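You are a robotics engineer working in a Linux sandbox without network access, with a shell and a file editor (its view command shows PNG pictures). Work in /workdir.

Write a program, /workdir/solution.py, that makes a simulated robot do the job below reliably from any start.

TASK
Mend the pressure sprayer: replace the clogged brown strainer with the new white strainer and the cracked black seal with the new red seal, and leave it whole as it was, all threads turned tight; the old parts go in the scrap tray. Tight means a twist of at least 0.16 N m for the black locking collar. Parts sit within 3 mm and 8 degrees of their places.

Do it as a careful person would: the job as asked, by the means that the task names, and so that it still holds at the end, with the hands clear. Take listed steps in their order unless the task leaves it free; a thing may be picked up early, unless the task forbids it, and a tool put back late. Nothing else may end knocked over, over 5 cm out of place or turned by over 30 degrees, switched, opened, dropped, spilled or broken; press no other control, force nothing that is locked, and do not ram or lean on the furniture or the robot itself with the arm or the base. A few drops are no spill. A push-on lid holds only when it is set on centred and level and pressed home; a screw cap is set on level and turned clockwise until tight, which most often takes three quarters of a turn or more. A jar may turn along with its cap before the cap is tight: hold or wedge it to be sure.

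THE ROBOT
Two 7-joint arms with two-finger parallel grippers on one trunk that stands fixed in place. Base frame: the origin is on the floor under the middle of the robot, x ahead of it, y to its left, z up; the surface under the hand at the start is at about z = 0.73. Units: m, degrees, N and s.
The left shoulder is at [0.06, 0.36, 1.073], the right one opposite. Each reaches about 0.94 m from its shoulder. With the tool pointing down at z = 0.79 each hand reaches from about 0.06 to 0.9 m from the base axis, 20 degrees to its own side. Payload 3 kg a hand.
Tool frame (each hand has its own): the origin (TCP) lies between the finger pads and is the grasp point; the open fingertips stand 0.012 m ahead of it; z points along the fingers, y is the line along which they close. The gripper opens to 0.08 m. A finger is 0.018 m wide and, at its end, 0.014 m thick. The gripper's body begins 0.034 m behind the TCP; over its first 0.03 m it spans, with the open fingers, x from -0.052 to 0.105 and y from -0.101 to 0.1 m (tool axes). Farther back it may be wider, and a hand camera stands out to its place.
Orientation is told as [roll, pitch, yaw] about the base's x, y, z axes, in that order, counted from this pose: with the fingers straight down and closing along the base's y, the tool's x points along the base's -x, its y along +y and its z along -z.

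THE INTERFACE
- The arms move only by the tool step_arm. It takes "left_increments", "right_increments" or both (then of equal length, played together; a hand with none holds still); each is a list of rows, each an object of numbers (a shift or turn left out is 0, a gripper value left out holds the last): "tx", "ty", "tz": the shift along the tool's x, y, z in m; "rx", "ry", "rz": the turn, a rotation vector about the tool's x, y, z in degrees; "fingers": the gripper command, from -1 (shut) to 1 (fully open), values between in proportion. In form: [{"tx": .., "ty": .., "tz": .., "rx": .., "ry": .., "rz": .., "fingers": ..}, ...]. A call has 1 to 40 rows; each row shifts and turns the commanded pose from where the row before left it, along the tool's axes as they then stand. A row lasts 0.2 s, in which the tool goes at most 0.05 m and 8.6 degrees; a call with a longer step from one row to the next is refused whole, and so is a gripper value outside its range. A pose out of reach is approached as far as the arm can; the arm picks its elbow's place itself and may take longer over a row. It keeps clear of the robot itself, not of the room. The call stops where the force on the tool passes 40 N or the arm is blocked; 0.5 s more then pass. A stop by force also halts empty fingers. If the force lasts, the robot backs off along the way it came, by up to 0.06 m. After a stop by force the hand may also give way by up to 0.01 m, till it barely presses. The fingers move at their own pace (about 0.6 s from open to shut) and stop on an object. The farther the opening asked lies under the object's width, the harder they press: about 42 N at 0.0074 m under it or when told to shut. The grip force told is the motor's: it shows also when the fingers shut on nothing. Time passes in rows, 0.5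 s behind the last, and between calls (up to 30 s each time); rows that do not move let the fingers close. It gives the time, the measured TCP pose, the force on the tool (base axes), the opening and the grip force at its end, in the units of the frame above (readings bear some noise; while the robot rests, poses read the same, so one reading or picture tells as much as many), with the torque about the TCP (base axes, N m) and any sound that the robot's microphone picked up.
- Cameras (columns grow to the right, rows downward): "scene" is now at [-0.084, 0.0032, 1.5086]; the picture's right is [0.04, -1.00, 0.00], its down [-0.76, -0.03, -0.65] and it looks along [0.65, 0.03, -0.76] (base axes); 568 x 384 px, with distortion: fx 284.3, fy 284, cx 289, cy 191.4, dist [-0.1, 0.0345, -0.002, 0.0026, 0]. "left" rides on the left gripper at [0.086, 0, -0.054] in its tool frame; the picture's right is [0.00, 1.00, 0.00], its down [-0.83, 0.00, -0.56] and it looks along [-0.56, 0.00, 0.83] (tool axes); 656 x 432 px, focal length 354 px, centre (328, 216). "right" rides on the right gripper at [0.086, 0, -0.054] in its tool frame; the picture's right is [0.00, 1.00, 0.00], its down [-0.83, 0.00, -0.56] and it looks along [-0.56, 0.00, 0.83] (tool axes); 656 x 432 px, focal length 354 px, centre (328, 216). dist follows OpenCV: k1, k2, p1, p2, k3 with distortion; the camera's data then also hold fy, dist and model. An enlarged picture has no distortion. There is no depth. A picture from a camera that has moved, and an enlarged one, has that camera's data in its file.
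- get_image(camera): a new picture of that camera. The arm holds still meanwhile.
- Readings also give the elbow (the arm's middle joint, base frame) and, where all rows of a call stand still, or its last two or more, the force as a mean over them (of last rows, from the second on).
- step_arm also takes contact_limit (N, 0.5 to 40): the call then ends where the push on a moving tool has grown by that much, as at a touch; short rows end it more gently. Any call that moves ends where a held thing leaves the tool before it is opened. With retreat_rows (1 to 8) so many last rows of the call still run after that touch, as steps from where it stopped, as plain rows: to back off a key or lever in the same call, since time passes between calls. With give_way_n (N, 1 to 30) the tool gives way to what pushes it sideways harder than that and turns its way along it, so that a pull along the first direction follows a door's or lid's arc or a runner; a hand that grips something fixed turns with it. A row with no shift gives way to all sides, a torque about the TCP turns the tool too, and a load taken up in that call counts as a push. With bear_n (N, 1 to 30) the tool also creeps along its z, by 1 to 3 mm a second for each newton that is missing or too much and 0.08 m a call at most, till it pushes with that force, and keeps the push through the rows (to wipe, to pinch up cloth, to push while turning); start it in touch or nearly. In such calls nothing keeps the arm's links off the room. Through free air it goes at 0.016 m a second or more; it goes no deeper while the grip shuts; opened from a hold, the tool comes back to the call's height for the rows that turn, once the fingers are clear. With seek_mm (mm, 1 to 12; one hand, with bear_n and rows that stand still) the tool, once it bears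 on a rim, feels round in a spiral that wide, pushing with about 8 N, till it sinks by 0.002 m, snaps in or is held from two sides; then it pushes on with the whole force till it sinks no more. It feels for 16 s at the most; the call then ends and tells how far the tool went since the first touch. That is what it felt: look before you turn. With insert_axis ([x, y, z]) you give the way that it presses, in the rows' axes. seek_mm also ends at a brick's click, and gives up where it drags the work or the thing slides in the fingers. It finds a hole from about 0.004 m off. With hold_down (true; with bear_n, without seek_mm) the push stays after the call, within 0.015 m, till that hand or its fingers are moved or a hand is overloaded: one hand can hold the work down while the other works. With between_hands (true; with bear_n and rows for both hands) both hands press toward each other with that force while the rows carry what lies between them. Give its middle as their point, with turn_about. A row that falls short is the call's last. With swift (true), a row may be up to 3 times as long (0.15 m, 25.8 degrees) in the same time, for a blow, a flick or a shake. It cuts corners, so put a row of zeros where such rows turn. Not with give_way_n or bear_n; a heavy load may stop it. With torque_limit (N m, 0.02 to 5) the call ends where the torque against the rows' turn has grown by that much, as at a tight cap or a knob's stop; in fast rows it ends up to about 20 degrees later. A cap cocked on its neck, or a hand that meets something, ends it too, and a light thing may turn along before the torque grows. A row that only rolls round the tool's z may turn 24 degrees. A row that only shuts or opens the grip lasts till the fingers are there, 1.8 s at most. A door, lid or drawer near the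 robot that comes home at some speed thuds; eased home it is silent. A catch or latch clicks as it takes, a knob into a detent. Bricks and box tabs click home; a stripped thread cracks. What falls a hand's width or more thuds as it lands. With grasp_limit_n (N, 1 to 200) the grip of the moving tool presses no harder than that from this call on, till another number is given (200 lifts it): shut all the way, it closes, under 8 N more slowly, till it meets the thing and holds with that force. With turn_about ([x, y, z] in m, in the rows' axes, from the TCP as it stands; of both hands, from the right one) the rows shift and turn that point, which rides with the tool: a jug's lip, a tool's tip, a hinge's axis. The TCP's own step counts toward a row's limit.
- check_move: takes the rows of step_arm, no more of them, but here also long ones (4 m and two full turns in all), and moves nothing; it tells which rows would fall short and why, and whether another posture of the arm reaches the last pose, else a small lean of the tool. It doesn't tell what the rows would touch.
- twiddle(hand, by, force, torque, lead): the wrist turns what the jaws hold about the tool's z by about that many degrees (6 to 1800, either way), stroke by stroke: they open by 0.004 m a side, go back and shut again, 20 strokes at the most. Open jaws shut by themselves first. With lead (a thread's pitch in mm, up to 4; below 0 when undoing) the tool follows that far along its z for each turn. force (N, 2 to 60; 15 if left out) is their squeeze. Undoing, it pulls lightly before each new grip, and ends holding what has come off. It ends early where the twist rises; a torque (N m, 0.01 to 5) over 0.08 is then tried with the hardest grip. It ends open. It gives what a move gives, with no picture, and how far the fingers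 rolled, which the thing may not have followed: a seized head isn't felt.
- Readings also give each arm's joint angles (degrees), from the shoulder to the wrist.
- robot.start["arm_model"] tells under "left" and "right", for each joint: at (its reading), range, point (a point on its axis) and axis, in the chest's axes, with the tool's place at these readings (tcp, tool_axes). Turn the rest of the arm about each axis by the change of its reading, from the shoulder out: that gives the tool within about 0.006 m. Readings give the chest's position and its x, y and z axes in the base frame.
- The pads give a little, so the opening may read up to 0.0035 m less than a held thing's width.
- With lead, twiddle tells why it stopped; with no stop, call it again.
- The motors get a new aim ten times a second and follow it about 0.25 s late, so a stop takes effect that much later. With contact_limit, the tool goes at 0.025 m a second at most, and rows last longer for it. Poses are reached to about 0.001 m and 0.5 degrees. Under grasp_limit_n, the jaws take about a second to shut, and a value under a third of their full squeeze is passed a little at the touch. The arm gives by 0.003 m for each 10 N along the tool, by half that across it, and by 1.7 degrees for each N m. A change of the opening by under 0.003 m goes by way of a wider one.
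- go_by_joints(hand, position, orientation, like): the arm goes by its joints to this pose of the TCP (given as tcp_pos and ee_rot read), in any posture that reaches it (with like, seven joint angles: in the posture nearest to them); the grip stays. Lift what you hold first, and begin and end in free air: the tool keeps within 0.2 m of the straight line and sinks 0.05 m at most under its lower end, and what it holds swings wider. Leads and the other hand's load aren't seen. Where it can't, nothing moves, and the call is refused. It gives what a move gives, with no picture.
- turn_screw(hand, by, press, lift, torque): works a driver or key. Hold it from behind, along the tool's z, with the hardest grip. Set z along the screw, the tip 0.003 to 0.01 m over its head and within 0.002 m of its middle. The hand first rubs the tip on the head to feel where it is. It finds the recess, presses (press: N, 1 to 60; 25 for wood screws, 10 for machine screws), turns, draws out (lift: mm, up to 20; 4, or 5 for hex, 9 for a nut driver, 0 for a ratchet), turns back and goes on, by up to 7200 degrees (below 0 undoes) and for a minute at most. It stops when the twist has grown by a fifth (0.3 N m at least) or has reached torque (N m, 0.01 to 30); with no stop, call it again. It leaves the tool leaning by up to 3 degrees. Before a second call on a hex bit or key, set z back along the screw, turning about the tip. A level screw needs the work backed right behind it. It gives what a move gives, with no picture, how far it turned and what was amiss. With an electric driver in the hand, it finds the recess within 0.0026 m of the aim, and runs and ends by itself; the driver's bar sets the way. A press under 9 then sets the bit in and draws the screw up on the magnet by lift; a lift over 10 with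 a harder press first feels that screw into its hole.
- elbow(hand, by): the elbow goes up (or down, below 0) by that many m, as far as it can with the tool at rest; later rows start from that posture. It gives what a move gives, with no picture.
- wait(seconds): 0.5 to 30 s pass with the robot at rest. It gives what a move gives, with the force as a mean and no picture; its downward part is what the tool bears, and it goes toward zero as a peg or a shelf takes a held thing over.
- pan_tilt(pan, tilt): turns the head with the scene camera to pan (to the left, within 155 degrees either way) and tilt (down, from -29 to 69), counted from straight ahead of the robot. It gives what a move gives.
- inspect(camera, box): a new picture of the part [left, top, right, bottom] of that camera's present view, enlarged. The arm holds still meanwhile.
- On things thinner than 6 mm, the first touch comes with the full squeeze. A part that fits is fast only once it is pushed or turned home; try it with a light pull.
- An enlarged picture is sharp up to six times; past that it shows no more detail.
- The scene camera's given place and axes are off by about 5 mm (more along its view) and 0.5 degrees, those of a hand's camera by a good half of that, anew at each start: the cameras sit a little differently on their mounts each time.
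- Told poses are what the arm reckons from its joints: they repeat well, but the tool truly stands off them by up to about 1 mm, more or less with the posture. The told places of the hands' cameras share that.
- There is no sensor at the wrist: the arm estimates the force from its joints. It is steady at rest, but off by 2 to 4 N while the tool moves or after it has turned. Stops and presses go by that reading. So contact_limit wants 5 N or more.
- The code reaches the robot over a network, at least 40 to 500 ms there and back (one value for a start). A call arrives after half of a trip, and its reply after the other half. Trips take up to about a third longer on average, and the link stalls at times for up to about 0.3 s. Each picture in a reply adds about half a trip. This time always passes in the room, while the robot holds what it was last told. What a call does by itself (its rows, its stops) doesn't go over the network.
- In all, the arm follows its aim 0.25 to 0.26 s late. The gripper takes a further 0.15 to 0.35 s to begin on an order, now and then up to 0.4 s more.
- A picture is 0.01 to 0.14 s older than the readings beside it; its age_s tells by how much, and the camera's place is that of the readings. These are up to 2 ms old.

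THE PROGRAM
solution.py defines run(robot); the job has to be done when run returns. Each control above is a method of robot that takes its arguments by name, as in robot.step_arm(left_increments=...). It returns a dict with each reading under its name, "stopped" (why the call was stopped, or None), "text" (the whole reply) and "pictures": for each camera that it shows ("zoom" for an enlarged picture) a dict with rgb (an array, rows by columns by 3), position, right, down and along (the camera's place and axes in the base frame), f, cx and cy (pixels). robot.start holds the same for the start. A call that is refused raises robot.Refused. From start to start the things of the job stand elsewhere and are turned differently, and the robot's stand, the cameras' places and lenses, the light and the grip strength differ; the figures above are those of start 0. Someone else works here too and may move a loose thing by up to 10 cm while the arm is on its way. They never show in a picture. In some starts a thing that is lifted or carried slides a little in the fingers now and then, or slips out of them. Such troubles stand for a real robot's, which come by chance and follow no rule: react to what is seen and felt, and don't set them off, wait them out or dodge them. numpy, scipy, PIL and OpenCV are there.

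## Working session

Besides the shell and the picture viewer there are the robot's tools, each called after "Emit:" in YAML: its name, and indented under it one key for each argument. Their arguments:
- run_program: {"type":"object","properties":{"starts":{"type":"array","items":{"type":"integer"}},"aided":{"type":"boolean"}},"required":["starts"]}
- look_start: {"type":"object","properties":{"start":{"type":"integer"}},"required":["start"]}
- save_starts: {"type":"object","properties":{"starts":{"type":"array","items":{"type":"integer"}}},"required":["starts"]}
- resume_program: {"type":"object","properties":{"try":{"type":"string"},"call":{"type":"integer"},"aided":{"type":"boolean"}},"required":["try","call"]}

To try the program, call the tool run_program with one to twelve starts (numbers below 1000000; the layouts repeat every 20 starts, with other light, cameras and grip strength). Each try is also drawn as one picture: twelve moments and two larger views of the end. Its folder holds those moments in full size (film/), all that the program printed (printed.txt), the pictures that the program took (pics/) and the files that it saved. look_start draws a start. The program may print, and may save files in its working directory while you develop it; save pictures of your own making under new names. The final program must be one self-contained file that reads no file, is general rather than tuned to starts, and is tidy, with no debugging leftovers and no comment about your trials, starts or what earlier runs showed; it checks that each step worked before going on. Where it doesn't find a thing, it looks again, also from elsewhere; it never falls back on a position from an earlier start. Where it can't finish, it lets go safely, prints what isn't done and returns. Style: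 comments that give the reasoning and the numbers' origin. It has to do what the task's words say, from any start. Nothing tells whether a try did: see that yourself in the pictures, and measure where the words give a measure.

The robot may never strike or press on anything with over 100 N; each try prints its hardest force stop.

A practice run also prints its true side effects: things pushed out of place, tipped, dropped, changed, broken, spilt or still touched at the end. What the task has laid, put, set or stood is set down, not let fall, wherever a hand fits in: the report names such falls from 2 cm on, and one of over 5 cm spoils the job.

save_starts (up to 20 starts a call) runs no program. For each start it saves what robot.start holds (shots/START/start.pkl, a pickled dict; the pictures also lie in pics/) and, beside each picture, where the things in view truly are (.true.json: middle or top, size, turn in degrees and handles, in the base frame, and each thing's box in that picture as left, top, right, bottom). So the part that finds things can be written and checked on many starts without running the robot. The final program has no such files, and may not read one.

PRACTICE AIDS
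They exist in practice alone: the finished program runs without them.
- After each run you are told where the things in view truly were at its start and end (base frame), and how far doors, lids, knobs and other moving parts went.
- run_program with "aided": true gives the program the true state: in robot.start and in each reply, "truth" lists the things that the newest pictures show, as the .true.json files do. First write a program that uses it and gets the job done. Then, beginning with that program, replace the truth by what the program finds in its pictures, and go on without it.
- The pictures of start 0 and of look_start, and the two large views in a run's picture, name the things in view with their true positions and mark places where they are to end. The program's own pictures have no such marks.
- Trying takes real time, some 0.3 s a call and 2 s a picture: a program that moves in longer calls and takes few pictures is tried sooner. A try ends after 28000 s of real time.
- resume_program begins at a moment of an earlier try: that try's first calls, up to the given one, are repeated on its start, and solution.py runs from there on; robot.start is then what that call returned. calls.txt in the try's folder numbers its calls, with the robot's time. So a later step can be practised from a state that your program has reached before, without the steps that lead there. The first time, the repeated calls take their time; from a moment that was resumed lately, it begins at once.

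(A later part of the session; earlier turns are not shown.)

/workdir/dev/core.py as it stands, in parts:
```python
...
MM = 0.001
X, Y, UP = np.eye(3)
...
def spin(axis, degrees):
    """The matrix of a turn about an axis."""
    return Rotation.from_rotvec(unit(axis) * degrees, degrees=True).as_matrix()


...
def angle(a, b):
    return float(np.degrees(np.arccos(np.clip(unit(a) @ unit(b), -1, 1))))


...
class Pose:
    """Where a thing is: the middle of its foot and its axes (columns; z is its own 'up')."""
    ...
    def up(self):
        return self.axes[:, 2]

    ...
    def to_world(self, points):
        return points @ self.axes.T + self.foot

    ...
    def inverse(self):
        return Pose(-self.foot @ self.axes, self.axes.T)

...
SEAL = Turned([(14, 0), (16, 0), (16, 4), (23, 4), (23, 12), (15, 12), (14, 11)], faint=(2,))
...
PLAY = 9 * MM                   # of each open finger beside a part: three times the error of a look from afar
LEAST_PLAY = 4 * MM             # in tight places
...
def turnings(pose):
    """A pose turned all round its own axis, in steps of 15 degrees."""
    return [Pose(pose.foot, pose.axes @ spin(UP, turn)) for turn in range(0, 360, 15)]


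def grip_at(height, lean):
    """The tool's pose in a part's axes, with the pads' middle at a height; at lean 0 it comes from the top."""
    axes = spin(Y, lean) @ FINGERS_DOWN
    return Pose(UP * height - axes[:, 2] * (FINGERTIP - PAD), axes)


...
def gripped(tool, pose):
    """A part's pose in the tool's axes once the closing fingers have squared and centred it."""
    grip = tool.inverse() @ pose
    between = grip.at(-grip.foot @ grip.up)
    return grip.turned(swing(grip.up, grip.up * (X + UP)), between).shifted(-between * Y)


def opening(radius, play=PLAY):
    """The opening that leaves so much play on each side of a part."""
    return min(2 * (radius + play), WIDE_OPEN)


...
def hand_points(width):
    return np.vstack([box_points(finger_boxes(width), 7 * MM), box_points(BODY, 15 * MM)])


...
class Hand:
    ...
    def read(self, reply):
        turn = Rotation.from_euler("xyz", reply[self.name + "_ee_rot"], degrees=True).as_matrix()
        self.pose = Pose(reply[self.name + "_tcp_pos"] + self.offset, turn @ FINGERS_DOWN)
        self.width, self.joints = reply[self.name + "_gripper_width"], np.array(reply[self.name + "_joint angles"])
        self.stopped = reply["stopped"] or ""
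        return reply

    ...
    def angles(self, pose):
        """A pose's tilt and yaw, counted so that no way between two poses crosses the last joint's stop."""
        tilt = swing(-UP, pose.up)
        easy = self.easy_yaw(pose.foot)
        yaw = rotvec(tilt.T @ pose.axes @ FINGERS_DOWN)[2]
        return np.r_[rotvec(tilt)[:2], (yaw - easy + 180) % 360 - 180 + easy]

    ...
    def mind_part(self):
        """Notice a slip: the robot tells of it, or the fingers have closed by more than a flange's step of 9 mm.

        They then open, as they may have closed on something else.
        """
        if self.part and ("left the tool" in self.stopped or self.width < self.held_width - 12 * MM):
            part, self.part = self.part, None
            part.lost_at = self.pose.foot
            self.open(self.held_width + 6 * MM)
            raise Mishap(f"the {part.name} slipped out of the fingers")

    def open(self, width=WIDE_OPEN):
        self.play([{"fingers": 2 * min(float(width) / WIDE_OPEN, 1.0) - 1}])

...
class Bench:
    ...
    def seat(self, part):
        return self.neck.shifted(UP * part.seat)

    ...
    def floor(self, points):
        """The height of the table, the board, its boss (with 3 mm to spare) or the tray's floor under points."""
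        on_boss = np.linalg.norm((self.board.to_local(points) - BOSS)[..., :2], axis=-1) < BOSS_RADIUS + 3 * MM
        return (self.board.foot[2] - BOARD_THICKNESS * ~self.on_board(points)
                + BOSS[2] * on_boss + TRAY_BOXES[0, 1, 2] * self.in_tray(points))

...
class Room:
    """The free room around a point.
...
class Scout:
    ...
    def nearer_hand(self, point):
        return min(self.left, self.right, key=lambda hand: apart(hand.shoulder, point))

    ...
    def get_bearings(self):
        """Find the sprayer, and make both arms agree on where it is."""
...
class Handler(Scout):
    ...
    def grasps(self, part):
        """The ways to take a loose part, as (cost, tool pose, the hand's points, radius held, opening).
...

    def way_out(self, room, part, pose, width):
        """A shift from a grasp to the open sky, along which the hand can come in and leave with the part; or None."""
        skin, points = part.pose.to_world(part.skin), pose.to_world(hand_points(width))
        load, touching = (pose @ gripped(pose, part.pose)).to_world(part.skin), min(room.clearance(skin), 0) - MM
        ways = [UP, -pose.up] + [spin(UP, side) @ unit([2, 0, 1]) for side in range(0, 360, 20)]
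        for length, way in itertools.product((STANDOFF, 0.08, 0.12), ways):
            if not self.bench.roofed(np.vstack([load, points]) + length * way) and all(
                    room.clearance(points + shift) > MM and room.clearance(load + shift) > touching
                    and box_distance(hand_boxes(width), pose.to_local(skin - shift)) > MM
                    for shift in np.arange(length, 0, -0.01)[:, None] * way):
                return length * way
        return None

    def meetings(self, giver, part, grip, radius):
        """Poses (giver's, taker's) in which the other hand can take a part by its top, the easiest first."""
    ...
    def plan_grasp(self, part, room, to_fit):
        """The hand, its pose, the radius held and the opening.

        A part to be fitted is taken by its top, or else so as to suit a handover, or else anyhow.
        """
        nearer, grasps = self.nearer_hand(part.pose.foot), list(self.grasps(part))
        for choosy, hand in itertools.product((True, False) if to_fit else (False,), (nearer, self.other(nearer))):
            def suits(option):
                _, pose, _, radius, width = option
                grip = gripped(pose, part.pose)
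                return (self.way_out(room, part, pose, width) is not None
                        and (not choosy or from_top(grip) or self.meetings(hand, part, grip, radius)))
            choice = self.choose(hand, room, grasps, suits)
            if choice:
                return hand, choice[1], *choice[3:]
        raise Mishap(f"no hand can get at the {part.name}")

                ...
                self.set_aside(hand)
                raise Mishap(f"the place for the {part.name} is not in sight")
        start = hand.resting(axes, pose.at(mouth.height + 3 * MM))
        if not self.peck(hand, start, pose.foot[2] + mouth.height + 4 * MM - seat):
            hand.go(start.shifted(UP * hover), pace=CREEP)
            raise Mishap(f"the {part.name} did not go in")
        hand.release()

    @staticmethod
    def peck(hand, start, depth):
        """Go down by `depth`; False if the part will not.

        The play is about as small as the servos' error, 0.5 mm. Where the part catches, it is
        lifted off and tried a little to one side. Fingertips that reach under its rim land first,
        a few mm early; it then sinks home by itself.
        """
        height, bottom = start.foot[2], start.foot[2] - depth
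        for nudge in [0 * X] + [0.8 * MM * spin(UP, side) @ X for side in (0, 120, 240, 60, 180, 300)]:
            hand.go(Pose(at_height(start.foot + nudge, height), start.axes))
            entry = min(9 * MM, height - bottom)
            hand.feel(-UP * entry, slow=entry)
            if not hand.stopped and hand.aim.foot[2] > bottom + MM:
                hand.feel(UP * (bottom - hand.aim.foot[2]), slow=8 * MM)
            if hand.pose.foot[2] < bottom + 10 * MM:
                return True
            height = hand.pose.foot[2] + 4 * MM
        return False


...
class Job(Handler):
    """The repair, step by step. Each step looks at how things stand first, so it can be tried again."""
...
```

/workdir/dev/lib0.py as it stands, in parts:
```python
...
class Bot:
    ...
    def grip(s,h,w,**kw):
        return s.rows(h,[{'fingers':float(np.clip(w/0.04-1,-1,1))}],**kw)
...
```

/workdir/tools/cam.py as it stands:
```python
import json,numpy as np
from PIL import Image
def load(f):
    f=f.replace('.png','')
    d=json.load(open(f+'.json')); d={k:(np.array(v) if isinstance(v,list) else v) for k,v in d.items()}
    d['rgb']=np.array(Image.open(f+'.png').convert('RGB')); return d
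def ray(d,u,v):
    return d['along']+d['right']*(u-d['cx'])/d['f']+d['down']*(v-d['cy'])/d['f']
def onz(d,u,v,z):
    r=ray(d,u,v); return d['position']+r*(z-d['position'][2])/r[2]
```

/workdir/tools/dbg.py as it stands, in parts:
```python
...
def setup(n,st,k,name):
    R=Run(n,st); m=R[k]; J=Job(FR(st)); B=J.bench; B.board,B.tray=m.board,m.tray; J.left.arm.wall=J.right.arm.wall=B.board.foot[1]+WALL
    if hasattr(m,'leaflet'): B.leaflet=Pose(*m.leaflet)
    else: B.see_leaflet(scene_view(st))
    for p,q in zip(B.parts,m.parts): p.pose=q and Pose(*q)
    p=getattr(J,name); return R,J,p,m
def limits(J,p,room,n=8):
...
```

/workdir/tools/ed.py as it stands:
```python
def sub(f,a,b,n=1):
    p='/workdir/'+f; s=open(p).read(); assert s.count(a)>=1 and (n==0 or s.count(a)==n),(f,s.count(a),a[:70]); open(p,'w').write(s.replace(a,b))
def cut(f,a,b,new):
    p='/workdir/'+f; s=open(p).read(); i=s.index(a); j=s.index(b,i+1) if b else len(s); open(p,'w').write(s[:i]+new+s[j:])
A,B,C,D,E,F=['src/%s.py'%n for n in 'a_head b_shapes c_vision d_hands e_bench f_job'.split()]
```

```bash
cd /workdir && grep -l "no hand can get at the \(old\|new\) seal" runs/*/printed.txt; ./py - <<'EOF'
import sys,re,glob; sys.path.insert(0,'tools')
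from dbg import *
# attitudes in which fallen seals were found, over the recent runs
seen=[]
for d in sorted(glob.glob('runs/0[23]*_start*')):
    n,st=map(int,re.findall(r'\d+',d))
    try: R=pickle.load(open(d+'/rec.pkl','rb'))
    except Exception: continue
    txt=open(d+'/printed.txt').read()
    for idx,name in ((1,'old seal'),(3,'new seal')):
        if name+' slipped' not in txt: continue
        last=None
        for k,r in enumerate(R):
            if r['who']!='room' or 'parts' not in r: continue
            p=r['parts'][idx]
            if p is None: continue
            pos=(p[0]-r['board'][0])/MM; up=p[1][:,2]
            if abs(up[2])<0.9 and (last is None or np.linalg.norm(pos-last)>10):
                print(n,st,k,name,pos.round(),up.round(2),txt.count('no hand can get at the '+name)); last=pos
print(sum(open(f).read().count('seal slipped') for f in glob.glob('runs/0[23]*_start*/printed.txt')))
EOF
```

```text
runs/016_start11/printed.txt
runs/020_start30/printed.txt
runs/020_start53/printed.txt
runs/024_start76/printed.txt
runs/025_start88/printed.txt
runs/028_start111/printed.txt
runs/035_start216/printed.txt
runs/035_start221/printed.txt
runs/037_start141/printed.txt
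runs/037_start156/printed.txt
20 38 82 old seal [-141. -193.   21.] [0.9  0.01 0.43] 0
20 38 85 old seal [-154. -186.   35.] [0.92 0.02 0.38] 0
20 53 186 old seal [-138. -205.   15.] [ 0.96 -0.01  0.28] 2
20 53 291 old seal [ -90. -297.   13.] [ 0.    0.99 -0.16] 2
37 141 63 old seal [ 83. 134.  24.] [-0.99 -0.11 -0.01] 6
37 149 119 old seal [ -64. -225.   27.] [-1. -0. -0.] 0
37 149 186 new seal [  48. -169.   11.] [-0.48 -0.12  0.87] 0
49
```

```bash
cd /workdir/tools && python3 - <<'EOF'
from ed import *
sub(D,'''    grip = tool.inverse() @ pose
    between = grip.at''','''    grip = tool.inverse() @ pose
    if abs(grip.up[1]) > 0.9:       # a seal that is pinched by its faces
        return grip
    between = grip.at''')
sub(D,'''        """Notice a slip: the robot tells of it, or the fingers have closed by more than a flange's step of 9 mm.

        They then open, as they may have closed on something else.
        """
        if self.part and ("left the tool" in self.stopped or self.width < self.held_width - 12 * MM):''','''        """Notice a slip: the robot tells of it, or the fingers have met, or closed by more than a flange's 9 mm step.

        They then open, as they may have closed on something else.
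        """
        if self.part and ("left the tool" in self.stopped or self.width < max(self.held_width - 12 * MM, 2 * MM)):''')
sub(F,'''    def way_out(self, room, part, pose, width):''','''    @staticmethod
    def pinches(part):
        """More such ways for a seal that has rolled up against something: by its faces, with a pad on its spigot.

        Up to 25 degrees of tilt the hand's body stays well over the floor.
        """
        half = SEAL.height / 2
        for turned, roll, play in itertools.product(turnings(part.pose), (-90, 90), (PLAY, LEAST_PLAY)):
            pose, width = turned @ grip_at(half, 90) @ Pose(-UP * 15 * MM, spin(UP, roll)), opening(half, play)
            tilt = angle(pose.up, -UP)
            if part.shape is SEAL and tilt < 25:
                yield 12 * MM + 0.1 * MM * tilt + PLAY - play, pose, hand_points(width), half, width

    def way_out(self, room, part, pose, width):''')
sub(F,'''self.nearer_hand(part.pose.foot), list(self.grasps(part))''','''self.nearer_hand(part.pose.foot), [*self.grasps(part), *self.pinches(part)]''')
EOF
cd /workdir && awk 'length>120' src/*.py; ./py - <<'EOF'
import sys; sys.path.insert(0,'tools')
from dbg import *
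for k in (63,664):
    R,J,p,m=setup(37,141,k,'old_seal')
    c=p.pose.to_world(p.shape.middle)
    R,J,p,m=setup(37,141,k+(k==63),'old_seal')
    room=Room(J.bench,m.views,c,p)
    print(len(list(J.pinches(p))))
    for fit in (False,True):
        t=time.time()
        h,pose,r,w=J.plan_grasp(p,room,fit)
        g=gripped(pose,p.pose)
        print(h.name,h.angles(pose).round(),(pose.foot-J.bench.board.foot)/MM,r,w,g.foot/MM,g.up,len(J.meetings(h,p,g,r)),J.way_out(room,p,pose,w),time.time()-t)
EOF
tail -3 runs/037_start141/calls.txt | cut -c1-150; cat dev/aid.py | tail -40; cat dev/dropseal.py
```

```text
12
1130 1787.1 s step_arm
1131 1790.0 s go_by_joints
1132 1791.3 s step_arm
            if not getattr(e,'seen',0): e.seen=1; log('!!!',type(e).__name__,e)
            raise
        if after: log('  ',name,*after(self,r,*a))
        return r
    setattr(cls,name,g)
for n in ('find','find_tray','pick_up','take','hand_over','put_down','lower_into','lift_off','unscrew','tighten','scrap','install','take_off_collar','take_out_pump','clear_hands','check_tray'): trace(Job,n)
trace(Hand,'feel',lambda h,r,*a:(np.linalg.norm(a[0])/MM,'left',r/MM,'off',(h.pose.foot-h.aim.foot)/MM,'F',np.array(SPY.last[h.name+'_ft_force'])))
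trace(Hand,'shut',lambda h,r,*a:(h.name,r,h.width/MM))
trace(Job,'calibrate',lambda j,r,h:(h.name,r/MM,h.mount.foot/MM))
trace(Job,'turn_collar',lambda j,r,h,s,d,t:(d,'turned',h.angles(h.pose)[2]-h.angles(s)[2],'M',SPY.last[h.name+'_wrist_torque'][2],'F',np.array(SPY.last[h.name+'_ft_force'])))
def _ch(j,r,h,room,*a):
    REC.append(dict(who='room',views=[_v(v) for v in room.views],board=_p(j.bench.board),tray=_p(j.bench.tray),leaflet=_p(j.bench.leaflet),parts=[_p(p.pose) for p in j.bench.parts],tops=np.float16(room.tops),corner=room.corner,pts=r[1].to_world(r[2]).astype('float32') if r else None))
    return ('r%d'%(len(REC)-1),h.name)+(('cost',r[0]/MM,'clear',room.clearance(r[1].to_world(r[2]))/MM,h.angles(r[1]),(r[1].foot-j.bench.board.foot)/MM,*([np.array(r[3:])/MM] if len(r)>4 else [])) if r else ('NONE',))
trace(Job,'choose',_ch)
trace(Job,'take',lambda j,r,h,p,pose,way,rad:('way',way))
_ri=Room.__init__
def ri(self,bench,views,*a,**k): _ri(self,bench,views,*a,**k); self.views=views
Room.__init__=ri
_ji=Job.__init__
def ji(self,robot):
    global JOB; JOB=self; _ji(self,robot)
Job.__init__=ji
_run=run
def run(robot):
    spy=Spy(robot)
    if 'INJECT' in globals(): INJECT(spy)
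    try: _run(spy)
    finally: log('end cpu',_time.process_time(),[l for l in spy.last['text'].split('\n') if 'hardest' in l]); pickle.dump(REC,open('rec.pkl','wb')); np.save('track.npy',np.array(TRACK))

_co=Job.comes_off
def co(self,hand):
    am=np.argmin
    def spy(x,*a,**k):
        if isinstance(x,list) and len(x)==21: log('   comes_off rise',int(am(x))-2,'min %.3f at0 %.3f at7 %.3f max %.3f'%(min(x),x[2],x[9],max(x)))
        return am(x,*a,**k)
    np.argmin=spy
    try: r=_co(self,hand)
    finally: np.argmin=am
    log('   comes_off ->',r); return r
Job.comes_off=co


DROP_P={"old seal":1.0,"new seal":0.5}; TRIES=6
def INJECT(spy):
    rng=np.random.default_rng(int(spy.start['pictures']['scene']['rgb'].sum())); S=dict(left=None,done=set())
    _hold=Hand.hold
    def hold(self,part,pose):
        _hold(self,part,pose); key=(part.name,apart(pose.foot,JOB.bench.neck.foot)<.02 and not part.brought or part.name.startswith('old'))
        S['left']=None
        if key not in S['done'] and rng.random()<DROP_P.get(part.name,0): S['left']=int(rng.integers(4,24))
        S['done'].add(key)
    Hand.hold=hold
    _play=Hand.play
    def play(self,rows,**o):
        if self.part and S['left'] is not None and not o and rows and 'tx' in rows[0]:
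            if len(rows)>=S['left']:
                k=S['left']; S['left']=None
                _play(self,rows[:k]); log('DROP',self.part.name,((self.pose@self.grip).foot-JOB.bench.board.foot)/MM)
                _play(self,[{'fingers':2*(self.width+.005)/.08-1}]); _play(self,[{'fingers':-1}]); self.stopped='the held thing left the tool'; return False
            S['left']-=len(rows)
        return _play(self,rows,**o)
    Hand.play=playTraceback (most recent call last):
  File "<stdin>", line 11, in <module>
  File "/workdir/dev/core.py", line 1599, in plan_grasp
    raise Mishap(f"no hand can get at the {part.name}")
core.Mishap: no hand can get at the old seal
```

```bash
cd /workdir && ./py - <<'EOF'
import sys; sys.path.insert(0,'tools')
from dbg import *
for k in (64,664):
    R,J,p,m=setup(37,141,k,'old_seal')
    c=p.pose.to_world(p.shape.middle)
    room=Room(J.bench,m.views,c,p)
    g0=J.grasps; J.grasps=J.pinches
    limits(J,p,room,5); J.grasps=g0
    for fit in (False,True):
        t=time.time()
        try: h,pose,r,w=J.plan_grasp(p,room,fit)
        except Mishap as e: print(e); continue
        g=gripped(pose,p.pose)
        print(h.name,h.angles(pose).round(),(pose.foot-J.bench.board.foot)/MM,r,w,g.foot/MM,g.up,len(J.meetings(h,p,g,r)),J.way_out(room,p,pose,w),time.time()-t)
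EOF
```

```text
-7.4 cost 13.5 [15.  1. 96.] pt [-52.  -7. -52.] world [ 81. 166. 105.] ['x', 'f-10-'] None
-7.4 cost 18.5 [15.  1. 96.] pt [-52.  -7. -52.] world [ 81. 166. 105.] ['x', 'f-10-'] None
-10.2 cost 12.0 [ 0. -0. 96.] pt [-38.  -7. -52.] world [ 80. 172.  94.] ['x', 'f22+'] None
-10.2 cost 17.0 [ 0. -0. 96.] pt [-38.  -7. -52.] world [ 80. 172.  94.] ['x', 'f22+'] None
-10.3 cost 13.5 [ 15.   1. -84.] pt [ 51.   5. -40.] world [ 78. 168.  93.] ['f30+', 'x'] None
no hand can get at the old seal
no hand can get at the old seal
4.4 cost 13.5 [-15.  -2.  96.] pt [ 32.  87. -60.] world [ -8. 114. 106.] ['x', 'x'] [0.   0.   0.04]
4.4 cost 18.5 [-15.  -2.  96.] pt [ 32.  87. -60.] world [ -8. 114. 106.] ['x', 'x'] [0.   0.   0.04]
4.4 cost 13.5 [-15.  -2. -84.] pt [-32. -87. -60.] world [ -8. 114. 106.] ['f22+', 'x'] [0.   0.   0.04]
4.4 cost 18.5 [-15.  -2. -84.] pt [-32. -87. -60.] world [ -8. 114. 106.] ['f22+', 'x'] [0.   0.   0.04]
-3.7 cost 12.0 [ -0.  -0. -84.] pt [-32. -87. -85.] world [ -6.  93. 126.] ['f13+', 'x'] None
left [-15.  -2. -84.] [ 77.11 138.24  40.39] 0.006 0.030000000000000002 [ 0.  6. 18.] [ 0. -1. -0.] 0 [0.   0.   0.04] 1.0609967708587646
left [-15.  -2. -84.] [ 77.11 138.24  40.39] 0.006 0.030000000000000002 [ 0.  6. 18.] [ 0. -1. -0.] 0 [0.   0.   0.04] 1.39528226852417
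```

```bash
cd /workdir && cat > dev/exp_pinch.py <<'EOF'


def _steps(self):
    def begin():
        self.get_bearings()
        for p in self.order: p.pose=self.bench.seat(p); p.brought=p.taken=True
        self.old_seal.taken=self.old_strainer.taken=True
    return [("begin",begin),("tray",self.check_tray)]
Job.steps=_steps
EOF
./mk dev/exp_pinch.py
```

```text
2215 /workdir/solution.py
```

Emit:
resume_program:
  try: "037_start141"
  call: 1132

```text
start 141: the program crashed; ended at 1791 s after 0 calls; force stops 0; side effects: sprayer old seal was dropped, not set down; picture: runs/038_start141/film.png
truly, at the start (base frame, m): new white strainer middle [0.547, 0.069, 0.78], turned -125.0 degrees; new red seal middle [0.53, -0.194, 0.744], turned -56.0 degrees; yellow-handled air pump middle [0.455, 0.09, 0.917], turned -90.0 degrees; black locking collar middle [0.455, 0.09, 0.922], turned -90.0 degrees; scrap tray top [0.383, -0.115, 0.742], turned -90.0 degrees; white spray button middle [0.562, -0.305, 0.839], slid to -0.0 (shut 0.0, open 0.005); white spray head middle [0.562, -0.305, 0.807], turned 70.0 degrees; pink spray button middle [0.632, -0.332, 0.837], slid to -0.0 (shut 0.0, open 0.005); purple spray button middle [0.689, -0.323, 0.837], slid to -0.0 (shut 0.0, open 0.005); pink spray head middle [0.632, -0.332, 0.805], turned -140.0 degrees; flip lid of the solution bottle middle [0.794, -0.339, 0.893], turned to -0.0 degrees (shut 0.0, open 150.0); purple spray head middle [0.689, -0.323, 0.805], turned -30.0 degrees; teal cap middle [0.794, -0.339, 0.883], turned 160.0 degrees; white-topped spray bottle middle [0.562, -0.305, 0.777], turned 70.0 degrees; dip tube of the white head middle [0.562, -0.301, 0.756], turned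 to -0.1 degrees (shut -32.0, open 32.0); blue spray button middle [0.57, 0.5, 0.837], slid to -0.0 (shut 0.0, open 0.005)
truly, at the end (base frame, m): new white strainer middle [0.455, 0.09, 0.881], turned 21.0 degrees; yellow-handled air pump middle [0.454, 0.09, 0.917], turned 11.0 degrees; black locking collar middle [0.455, 0.09, 0.922], turned -6.0 degrees; clogged brown strainer middle [0.383, -0.074, 0.784], turned -133.0 degrees; cracked black seal middle [0.533, 0.224, 0.761], turned -84.0 degrees; scrap tray top [0.383, -0.115, 0.742], turned -90.0 degrees; white spray button middle [0.562, -0.305, 0.839], slid to -0.0 (shut 0.0, open 0.005); white spray head middle [0.562, -0.305, 0.807], turned 70.0 degrees; blue spray button middle [0.57, 0.5, 0.837], slid to -0.0 (shut 0.0, open 0.005); blue spray head middle [0.57, 0.5, 0.805], turned 0.0 degrees; white suction hose middle [0.378, 0.465, 0.734]; pink spray button middle [0.632, -0.332, 0.837], slid to -0.0 (shut 0.0, open 0.005)
truly, parts that move: white spray button slides from 0 (shut) to 5 (open) mm: -0 at the start, -0 to -0 on the way, -0 at the end; pink spray button slides from 0 (shut) to 5 (open) mm: -0 at the start, -0 to -0 on the way, -0 at the end; purple spray button slides from 0 (shut) to 5 (open) mm: -0 at the start, -0 to -0 on the way, -0 at the end; flip lid of the solution bottle turns from 0 (shut) to 150 (open) degrees: -0 at the start, -0 to -0 on the way, -0 at the end; dip tube of the white head turns from -32 (shut) to 32 (open) degrees: -0.1 at the start, -0.1 to -0.1 on the way, -0.1 at the end; blue spray button slides from 0 (shut) to 5 (open) mm: -0 at the start, -0 to -0 on the way, -0 at the end; green spray button slides from 0 (shut) to 5 (open) mm: -0 at the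 start, -0 to -0 on the way, -0 at the end; dip tube of the green head turns from -32 (shut) to 32 (open) degrees: -0.1 at the start, -0.1 to -0.1 on the way, -0.1 at the end
Traceback (most recent call last):
  File "solution.py", line 2193, in run
    try: _run(spy)
         ~~~~^^^^^
  File "solution.py", line 2089, in run
    job = Job(robot)
  File "solution.py", line 2187, in ji
    global JOB; JOB=self; _ji(self,robot)
                          ~~~^^^^^^^^^^^^
  File "solution.py", line 1785, in __init__
    super().__init__(robot, [self.old_strainer, self.old_seal] + self.order)
    ~~~~~~~~~~~~~~~~^^^^^^^^^^^^^^^^^^^^^^^^^^^^^^^^^^^^^^^^^^^^^^^^^^^^^^^^
  File "solution.py", line 1210, in __init__
    self.head, self.left, self.right = Head(robot), Hand(robot, "left"), Hand(robot, "right")
                                       ~~~~^^^^^^^
  File "solution.py", line 665, in __init__
    self.whole = View(robot.start["pictures"]["scene"])
                      ~~~~~~~~~~~~~~~~~~~~~~~^^^^^^^^^
KeyError: 'scene'
```

```bash
cd /workdir && sed -n 1,45p dev/aid.py | cut -c1-220; grep -l "start.pkl\|get_image" dev/*.py; python3 - <<'EOF'
import pickle
s=pickle.load(open('/workdir/shots/1/start.pkl','rb')); print(list(s.keys()))
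EOF
```

```text
# ---- dev helpers
import pickle, time as _time, sys as _sys
LOG=open('log.txt','w')
def fmt(x):
    if isinstance(x,np.ndarray): return '['+' '.join('%.1f'%v for v in x)+']'
    return '%.2f'%x if isinstance(x,(float,np.floating)) else str(x)
def log(*a):
    print('#%d %.0fs'%(SPY.n,SPY.t),*map(fmt,a),file=LOG,flush=True)
TRACK=[]
class Spy:
    def __init__(s,r):
        global SPY; SPY=s
        s.r=r; s.start=r.start; s.Refused=r.Refused; s.T={}; s.t=0; s.n=0; s.pic=0; s.fresh=set(); s.note(r.start); s.hook=None
    def note(s,x):
        s.fresh={t['name'] for t in x.get('truth') or []}
        for t in x.get('truth') or []:
            if 'centre' in t: s.T[t['name']]=t
        s.t=x.get('time_s',s.t); s.last=x
        if 'left_elbow' in x: TRACK.append([s.n,s.t]+[v for h in ('left','right') for k in ('_tcp_pos','_elbow','_joint angles') for v in x[h+k]])
    def __getattr__(s,k):
        def f(**kw):
            s.n+=1
            if s.hook: kw=s.hook(k,kw) or kw
            x=getattr(s.r,k)(**kw); s.note(x)
            for p in (x.get('pictures') or {}).values(): p['seq']=s.pic; s.pic+=1
            L=[l[:130] for l in x['text'].split('\n') if l and not l.startswith(('left_','right_','time_s','chest','head pan','left joints allow','right joints allow','stops so far','every row','hardest press'))]
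            if L and k not in ('inspect','get_image','wait'): log('     >',k,' | '.join(L).replace('the force on the tool changed by as much as was asked','TOUCH').split('; the commanded')[0])
            return x
        return f
NAMES={'old strainer':'brown strainer','new strainer':'white strainer','old seal':'black seal','new seal':'red seal','pump':'air pump','collar':'collar'}
def terr(part,pose):
    for n in SPY.fresh:
        if NAMES[part.name] in n and n in SPY.T: return 'err '+fmt((pose.to_world(part.shape.middle)-SPY.T[n]['centre'])/MM)+' ttilt %s'%SPY.T[n].get('tilt')
    return ''
REC=[]
def _p(p): return None if p is None else (p.foot.copy(),p.axes.copy())
def _v(v): return dict(seq=v.seq,cam=_p(v.camera),blinds=[(_p(a),b,c) for a,b,c in v.blinds],green=v.green)
def _s(s): return next(k for k,v in globals().items() if v is s)
_vi=View.__init__
def vi(self,picture,*a,**k): _vi(self,picture,*a,**k); self.seq=picture.get('seq')
View.__init__=vi
_fi=Fit.__init__; LAST=[None]
def fi(self,views,shape,pose,shift,turn,others=(),*a,**k):
dev/aid.py
dev/core.py
dev/exp1.py
dev/exp2.py
dev/exp_drag.py
dev/lib0.py
['stopped', 'text', 'time_s', 'left_tcp_pos', 'left_ee_rot', 'left_ft_force', 'left_wrist_torque', 'left_gripper_width', 'left_grasp_force', 'left_joint angles', 'left_elbow', 'right_tcp_pos', 'right_ee_rot', 'right_ft_force', 'right_wrist_torque', 'right_gripper_width', 'right_grasp_force', 'right_joint angles', 'right_elbow', 'chest position', 'chest axes', 'head pan, tilt', 'pictures', 'arm_model']
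```

```bash
cd /workdir && ./mk dev/dropseal.py
```

```text
2228 /workdir/solution.py
```

Emit:
run_program:
  starts: [141,144,148,153]
  aided: true

```text
start 141: the program ran to its end; ended at 861 s after 556 calls; force stops 0; side effects: none; picture: runs/039_start141/film.png
truly, at the start (base frame, m): new white strainer middle [0.547, 0.069, 0.78], turned -125.0 degrees; new red seal middle [0.53, -0.194, 0.744], turned -56.0 degrees; yellow-handled air pump middle [0.455, 0.09, 0.917], turned -90.0 degrees; black locking collar middle [0.455, 0.09, 0.922], turned -90.0 degrees; scrap tray top [0.383, -0.115, 0.742], turned -90.0 degrees; white spray button middle [0.562, -0.305, 0.839], slid to -0.0 (shut 0.0, open 0.005); white spray head middle [0.562, -0.305, 0.807], turned 70.0 degrees; pink spray button middle [0.632, -0.332, 0.837], slid to -0.0 (shut 0.0, open 0.005); purple spray button middle [0.689, -0.323, 0.837], slid to -0.0 (shut 0.0, open 0.005); pink spray head middle [0.632, -0.332, 0.805], turned -140.0 degrees; flip lid of the solution bottle middle [0.794, -0.339, 0.893], turned to -0.0 degrees (shut 0.0, open 150.0); purple spray head middle [0.689, -0.323, 0.805], turned -30.0 degrees; teal cap middle [0.794, -0.339, 0.883], turned 160.0 degrees; white-topped spray bottle middle [0.562, -0.305, 0.777], turned 70.0 degrees; dip tube of the white head middle [0.562, -0.301, 0.756], turned to -0.1 degrees (shut -32.0, open 32.0); blue spray button middle [0.57, 0.5, 0.837], slid to -0.0 (shut 0.0, open 0.005)
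truly, at the end (base frame, m): new white strainer middle [0.548, 0.071, 0.759], turned 173.0 degrees; new red seal middle [0.53, -0.194, 0.744], turned -56.0 degrees; yellow-handled air pump middle [0.53, 0.264, 0.801], turned -64.0 degrees; black locking collar middle [0.406, 0.285, 0.756], turned 158.0 degrees; clogged brown strainer middle [0.395, -0.077, 0.784], turned -133.0 degrees; cracked black seal middle [0.373, -0.135, 0.748], turned -159.0 degrees; scrap tray top [0.384, -0.115, 0.742], turned -90.0 degrees; white spray button middle [0.562, -0.305, 0.839], slid to -0.0 (shut 0.0, open 0.005); white spray head middle [0.562, -0.305, 0.807], turned 70.0 degrees; blue spray button middle [0.57, 0.5, 0.837], slid to -0.0 (shut 0.0, open 0.005); blue spray head middle [0.57, 0.5, 0.805], turned 0.0 degrees; white suction hose middle [0.378, 0.465, 0.734]; pink spray button middle [0.632, -0.332, 0.837], slid to -0.0 (shut 0.0, open 0.005)
truly, parts that move: white spray button slides from 0 (shut) to 5 (open) mm: -0 at the start, -0 to -0 on the way, -0 at the end; pink spray button slides from 0 (shut) to 5 (open) mm: -0 at the start, -0 to -0 on the way, -0 at the end; purple spray button slides from 0 (shut) to 5 (open) mm: -0 at the start, -0 to -0 on the way, -0 at the end; flip lid of the solution bottle turns from 0 (shut) to 150 (open) degrees: -0 at the start, -0 to -0 on the way, -0 at the end; dip tube of the white head turns from -32 (shut) to 32 (open) degrees: -0.1 at the start, -0.1 to -0.1 on the way, -0.1 at the end; blue spray button slides from 0 (shut) to 5 (open) mm: -0 at the start, -0 to -0 on the way, -0 at the end; green spray button slides from 0 (shut) to 5 (open) mm: -0 at the start, -0 to -0 on the way, -0 at the end
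Setback: the old seal slipped out of the fingers.
Setback: no hand can get at the old seal.
Setback: the new strainer is no longer where it was.
Setback: no hand can get at the new strainer.
Setback: no hand can get at the new strainer.
Setback: no hand can get at the new strainer.
Setback: no hand can get at the new strainer.
Setback: no hand can get at the new strainer.
Stopped: 6 tries went wrong. Not done: fit the new strainer, fit the new seal, put back the pump, put back the collar, tighten the collar, see both old parts into the scrap tray.

start 144: the program ran to its end; ended at 939 s after 647 calls; force stops 0; side effects: sprayer old seal was dropped, not set down; picture: runs/039_start144/film.png
truly, at the start (base frame, m): new white strainer middle [0.605, 0.015, 0.78], turned -43.0 degrees; new red seal middle [0.559, -0.075, 0.744], turned -45.0 degrees; yellow-handled air pump middle [0.505, 0.14, 0.917], turned -90.0 degrees; black locking collar middle [0.505, 0.14, 0.922], turned -90.0 degrees; scrap tray top [0.433, -0.065, 0.742], turned -90.0 degrees; white spray button middle [0.612, -0.255, 0.839], slid to -0.0 (shut 0.0, open 0.005); pink spray button middle [0.682, -0.282, 0.837], slid to -0.0 (shut 0.0, open 0.005); white spray head middle [0.612, -0.255, 0.807], turned 70.0 degrees; purple spray button middle [0.739, -0.273, 0.837], slid to -0.0 (shut 0.0, open 0.005); flip lid of the solution bottle middle [0.844, -0.289, 0.893], turned to -0.0 degrees (shut 0.0, open 150.0); pink spray head middle [0.682, -0.282, 0.805], turned -140.0 degrees; pressure sprayer tank middle [0.505, 0.147, 0.826], turned -90.0 degrees; teal cap middle [0.844, -0.289, 0.883], turned 160.0 degrees; purple spray head middle [0.739, -0.273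, 0.805], turned -30.0 degrees; blue spray button middle [0.62, 0.55, 0.837], slid to -0.0 (shut 0.0, open 0.005); blue spray head middle [0.62, 0.55, 0.805], turned 0.0 degrees
truly, at the end (base frame, m): new white strainer middle [0.505, 0.14, 0.881], turned 113.0 degrees; new red seal middle [0.577, 0.052, 0.752], turned -38.0 degrees; yellow-handled air pump middle [0.58, 0.315, 0.801], turned -67.0 degrees; black locking collar middle [0.456, 0.374, 0.756], turned 164.0 degrees; clogged brown strainer middle [0.434, -0.025, 0.784], turned -148.0 degrees; cracked black seal middle [0.585, 0.078, 0.744], turned -151.0 degrees; scrap tray top [0.433, -0.065, 0.742], turned -90.0 degrees; white spray button middle [0.612, -0.255, 0.839], slid to -0.0 (shut 0.0, open 0.005)
truly, parts that move: white spray button slides from 0 (shut) to 5 (open) mm: -0 at the start, -0 to -0 on the way, -0 at the end; pink spray button slides from 0 (shut) to 5 (open) mm: -0 at the start, -0 to -0 on the way, -0 at the end; purple spray button slides from 0 (shut) to 5 (open) mm: -0 at the start, -0 to -0 on the way, -0 at the end; flip lid of the solution bottle turns from 0 (shut) to 150 (open) degrees: -0 at the start, -0 to -0 on the way, -0 at the end; blue spray button slides from 0 (shut) to 5 (open) mm: -0 at the start, -0 to -0 on the way, -0 at the end; dip tube of the white head turns from -32 (shut) to 32 (open) degrees: -0.1 at the start, -0.1 to -0.1 on the way, -0.1 at the end; green spray button slides from 0 (shut) to 5 (open) mm: -0 at the start, -0 to -0 on the way, -0 at the end; dip tube of the pink head turns from -32 (shut) to 32 (open) degrees: -0.1 at the start, -0.1 to -0.1 on the way, -0.1 at the end
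Setback: the old seal slipped out of the fingers.
Setback: no hand can get at the old seal.
Setback: no hand can get at the old seal.
Setback: the new seal slipped out of the fingers.
Setback: no hand can get at the new seal.
Setback: no hand can get at the new seal.
Setback: no hand can get at the new seal.
Setback: no hand can get at the new seal.
Setback: no hand can get at the new seal.
Stopped: 6 tries went wrong. Not done: fit the new seal, put back the pump, put back the collar, tighten the collar, see both old parts into the scrap tray.

start 148: the program ran to its end; ended at 873 s after 627 calls; force stops 0; side effects: none; picture: runs/039_start148/film.png
truly, at the start (base frame, m): new white strainer middle [0.603, 0.116, 0.78], turned 10.0 degrees; new red seal middle [0.566, -0.079, 0.744], turned -77.0 degrees; yellow-handled air pump middle [0.505, 0.14, 0.917], turned -90.0 degrees; black locking collar middle [0.505, 0.14, 0.922], turned -90.0 degrees; scrap tray top [0.433, -0.065, 0.742], turned -90.0 degrees; white spray button middle [0.612, -0.255, 0.839], slid to -0.0 (shut 0.0, open 0.005); flip lid of the solution bottle middle [0.844, -0.289, 0.893], turned to -0.0 degrees (shut 0.0, open 150.0); pink spray button middle [0.682, -0.282, 0.837], slid to -0.0 (shut 0.0, open 0.005); purple spray button middle [0.739, -0.273, 0.837], slid to -0.0 (shut 0.0, open 0.005); teal cap middle [0.844, -0.289, 0.883], turned 160.0 degrees; white spray head middle [0.612, -0.255, 0.807], turned 70.0 degrees; pink spray head middle [0.682, -0.282, 0.805], turned -140.0 degrees; purple spray head middle [0.739, -0.273, 0.805], turned -30.0 degrees; pressure sprayer tank middle [0.505, 0.147, 0.826], turned -90.0 degrees; white-topped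 spray bottle middle [0.612, -0.255, 0.777], turned 70.0 degrees; pink-topped spray bottle middle [0.682, -0.282, 0.776], turned -140.0 degrees
truly, at the end (base frame, m): new white strainer middle [0.505, 0.14, 0.881], turned -26.0 degrees; new red seal middle [0.505, 0.14, 0.926], turned -120.0 degrees; yellow-handled air pump middle [0.505, 0.14, 0.917], turned -14.0 degrees; black locking collar middle [0.505, 0.14, 0.922], turned -2.0 degrees; clogged brown strainer middle [0.454, -0.024, 0.784], turned -133.0 degrees; cracked black seal middle [0.424, -0.075, 0.748], turned -145.0 degrees; scrap tray top [0.433, -0.065, 0.742], turned -90.0 degrees; white spray button middle [0.612, -0.255, 0.839], slid to -0.0 (shut 0.0, open 0.005)
truly, parts that move: white spray button slides from 0 (shut) to 5 (open) mm: -0 at the start, -0 to -0 on the way, -0 at the end; flip lid of the solution bottle turns from 0 (shut) to 150 (open) degrees: -0 at the start, -0 to -0 on the way, -0 at the end; pink spray button slides from 0 (shut) to 5 (open) mm: -0 at the start, -0 to -0 on the way, -0 at the end; purple spray button slides from 0 (shut) to 5 (open) mm: -0 at the start, -0 to -0 on the way, -0 at the end; blue spray button slides from 0 (shut) to 5 (open) mm: -0 at the start, -0 to -0 on the way, -0 at the end; green spray button slides from 0 (shut) to 5 (open) mm: -0 at the start, -0 to -0 on the way, -0 at the end; dip tube of the white head turns from -32 (shut) to 32 (open) degrees: -0.1 at the start, -0.1 to -0.1 on the way, -0.1 at the end; dip tube of the purple head turns from -32 (shut) to 32 (open) degrees: -0.1 at the start, -0.1 to -0.1 on the way, -0.1 at the end
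Setback: the old seal slipped out of the fingers.
Setback: no hand can get at the old seal.
Setback: no hand can get at the new strainer.
The sprayer is mended and the old parts are in the scrap tray.

start 153: the program ran to its end; ended at 901 s after 578 calls; force stops 0; side effects: none; picture: runs/039_start153/film.png
truly, at the start (base frame, m): new white strainer middle [0.739, 0.009, 0.78], turned -47.0 degrees; new red seal middle [0.732, 0.089, 0.744], turned 128.0 degrees; yellow-handled air pump middle [0.605, 0.14, 0.917], turned -90.0 degrees; black locking collar middle [0.605, 0.14, 0.922], turned -90.0 degrees; scrap tray top [0.533, -0.065, 0.742], turned -90.0 degrees; white spray button middle [0.712, -0.255, 0.839], slid to -0.0 (shut 0.0, open 0.005); white spray head middle [0.712, -0.255, 0.807], turned 70.0 degrees; pressure sprayer tank middle [0.605, 0.147, 0.826], turned -90.0 degrees; pink spray button middle [0.782, -0.282, 0.837], slid to -0.0 (shut 0.0, open 0.005); pink spray head middle [0.782, -0.282, 0.805], turned -140.0 degrees; white-topped spray bottle middle [0.712, -0.255, 0.777], turned 70.0 degrees; purple spray button middle [0.839, -0.273, 0.837], slid to -0.0 (shut 0.0, open 0.005); dip tube of the white head middle [0.712, -0.251, 0.756], turned to -0.1 degrees (shut -32.0, open 32.0); scrap tray middle [0.533, -0.065, 0.753], turned -90.0 degrees; purple spray head middle [0.839, -0.273, 0.805], turned -30.0 degrees; pink-topped spray bottle middle [0.782, -0.282, 0.776], turned -140.0 degrees
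truly, at the end (base frame, m): new white strainer middle [0.606, 0.14, 0.881], turned 1.0 degrees; yellow-handled air pump middle [0.605, 0.14, 0.917], turned -15.0 degrees; black locking collar middle [0.605, 0.14, 0.922], turned -3.0 degrees; clogged brown strainer middle [0.533, -0.016, 0.784], turned -144.0 degrees; cracked black seal middle [0.533, -0.076, 0.748], turned -95.0 degrees; scrap tray top [0.533, -0.065, 0.742], turned -90.0 degrees
truly, parts that move: white spray button slides from 0 (shut) to 5 (open) mm: -0 at the start, -0 to -0 on the way, -0 at the end; pink spray button slides from 0 (shut) to 5 (open) mm: -0 at the start, -0 to -0 on the way, -0 at the end; purple spray button slides from 0 (shut) to 5 (open) mm: -0 at the start, -0 to -0 on the way, -0 at the end; dip tube of the white head turns from -32 (shut) to 32 (open) degrees: -0.1 at the start, -0.1 to -0.1 on the way, -0.1 at the end; blue spray button slides from 0 (shut) to 5 (open) mm: -0 at the start, -0 to -0 on the way, -0 at the end; green spray button slides from 0 (shut) to 5 (open) mm: -0 at the start, -0 to -0 on the way, -0 at the end; flip lid of the solution bottle turns from 0 (shut) to 150 (open) degrees: -0 at the start, -0 to -0 on the way, -0 at the end; dip tube of the green head turns from -32 (shut) to 32 (open) degrees: -0.1 at the start, -0.1 to -0.1 on the way, -0.1 at the end
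Setback: the old seal slipped out of the fingers.
Setback: the collar slipped out of the fingers.
The sprayer is mended and the old parts are in the scrap tray.
```

```bash
cd /workdir; grep -n "!!!\|DROP\|choose\|take \|heard" runs/039_start141/log.txt | cut -c1-170 | head -30; echo; grep -n "!!!\|DROP\|choose" runs/039_start144/log.txt | cut -c1-170 | head -24;  echo; grep -n "!!!\|DROP\|choose" runs/039_start148/log.txt | cut -c1-170 | head -20
```

```text
35:#98 149s    choose r18 left cost 0.80 clear 20.67 [0.0 0.0 -56.4] [-50.0 195.0 35.6]
70:#153 231s    choose r39 left cost 0.50 clear 18.08 [0.4 -0.2 -150.0] [-70.9 -214.6 21.9]
71:#154 236s DROP old seal [-35.9 -190.4 227.4]
72:#157 242s !!! Mishap the old seal slipped out of the fingers
86:#227 340s    choose r55 right NONE
87:#227 340s    choose r56 left NONE
88:#227 340s !!! Mishap no hand can get at the old seal
102:#295 442s    choose r72 right cost 4.07 clear 6.63 [-0.7 -15.7 -2.6] [-39.4 -188.2 24.6] [23.0 64.0]
103:#298 453s take right old seal
104:#300 454s    rec r73 take old seal OK 0.93 sc 0.64 0.49 0.42 0.38 tint 0.90 [-33.8 -188.5 -165.4] tilt 27.14 err [-0.5 0.7 0.1] ttilt 27
107:#303 460s    take way [0.0 0.0 1.0]
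109:#304 461s    choose r77 right cost 0.50 clear 10.14 [-5.1 8.8 30.0] [-81.4 -225.3 19.7]
132:#347 523s    choose r91 left cost 0.71 clear 17.33 [-0.1 -0.2 -79.5] [-60.7 -166.5 91.5]
148:#381 569s    choose r107 left cost 7.00 clear 15.50 [-1.9 19.9 -174.1] [93.1 -21.2 87.1] [23.0 64.0]
149:#384 580s take left new strainer
150:#386 581s    rec r110 take new strainer NO 0.32 sc 0.11 0.14 0.19 0.15 tint 0.63 [42.4 -30.8 -138.1] tilt 70.00 err [-10.7 -9.3 31.6] ttilt 87
151:#386 581s !!! Mishap the new strainer is no longer where it was
160:#421 634s    choose r126 left NONE
161:#421 634s    choose r127 right NONE
162:#421 634s    choose r128 left NONE
163:#421 634s    choose r129 right NONE
164:#421 634s !!! Mishap no hand can get at the new strainer
172:#454 690s    choose r140 left NONE
173:#454 690s    choose r141 right NONE
174:#454 690s    choose r142 left NONE
175:#454 690s    choose r143 right NONE
176:#454 690s !!! Mishap no hand can get at the new strainer
184:#487 745s    choose r154 left NONE
185:#487 745s    choose r155 right NONE
186:#487 745s    choose r156 left NONE

46:#98 150s    choose r29 left cost 0.00 clear 16.31 [-0.0 -0.0 -42.8] [-50.1 235.1 35.4]
82:#153 225s    choose r50 left cost 0.50 clear 18.20 [0.2 -0.5 -150.0] [-70.7 -214.0 22.5]
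83:#154 228s DROP old seal [80.4 -63.3 228.2]
85:#157 233s !!! Mishap the old seal slipped out of the fingers
99:#226 325s    choose r66 left NONE
100:#226 325s    choose r67 right NONE
101:#226 325s !!! Mishap no hand can get at the old seal
114:#289 417s    choose r82 left NONE
115:#289 417s    choose r83 right NONE
116:#289 417s !!! Mishap no hand can get at the old seal
131:#312 453s    choose r92 left cost 0.50 clear 19.12 [-0.1 0.3 -86.3] [-70.7 -165.7 92.1]
146:#343 494s    choose r107 left cost 0.05 clear 22.62 [-0.3 0.3 -180.8] [100.5 -124.6 84.1] [23.0 64.0]
172:#384 554s    choose r131 right cost 3.50 clear 9.88 [-0.2 0.4 38.3] [54.4 -215.5 18.1] [23.0 64.0]
179:#394 573s DROP new seal [73.0 -83.5 228.6]
181:#397 578s !!! Mishap the new seal slipped out of the fingers
198:#448 646s    choose r159 left NONE
199:#448 646s    choose r160 right NONE
200:#448 646s    choose r161 left NONE
201:#448 646s    choose r162 right NONE
202:#448 646s !!! Mishap no hand can get at the new seal
219:#497 714s    choose r186 left NONE
220:#497 714s    choose r187 right NONE
221:#497 714s    choose r188 left NONE
222:#497 714s    choose r189 right NONE

35:#98 135s    choose r18 left cost 0.00 clear 41.65 [0.3 0.3 -45.8] [-49.1 234.8 36.0]
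71:#153 209s    choose r39 left cost 0.50 clear 18.41 [-0.3 0.2 -150.0] [-72.5 -214.6 21.9]
72:#154 212s DROP old seal [105.3 0.3 228.1]
74:#157 217s !!! Mishap the old seal slipped out of the fingers
88:#226 303s    choose r55 left NONE
89:#226 303s    choose r56 right NONE
90:#226 303s !!! Mishap no hand can get at the old seal
103:#289 391s    choose r71 left cost 23.54 clear 2.21 [-26.1 16.0 -121.8] [109.4 19.8 17.3] [23.0 64.0]
110:#298 408s    choose r76 left cost 0.71 clear 8.54 [0.0 -30.4 0.0] [-83.4 -215.3 24.2]
140:#339 470s    choose r98 left cost 1.12 clear 12.81 [0.4 0.0 -71.5] [-51.5 -165.4 92.4]
154:#370 507s    choose r113 left NONE
155:#370 507s    choose r114 right NONE
156:#370 507s    choose r115 left NONE
157:#370 507s    choose r116 right NONE
158:#370 507s !!! Mishap no hand can get at the new strainer
166:#403 550s    choose r127 left cost 14.26 clear 7.41 [-19.6 11.3 -120.1] [108.2 42.7 22.6] [18.5 59.0]
196:#459 631s    choose r152 right cost 5.02 clear 8.98 [4.8 0.5 94.1] [61.5 -223.1 14.9] [23.0 64.0]
220:#497 684s    choose r176 left cost 0.02 clear 22.20 [-0.1 -0.2 -78.4] [75.8 174.7 114.3] [15.5 49.0]
245:#536 737s    choose r200 left cost 0.03 clear 41.25 [-0.3 0.2 -44.0] [-50.0 234.5 35.7] [28.4 74.8]
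```

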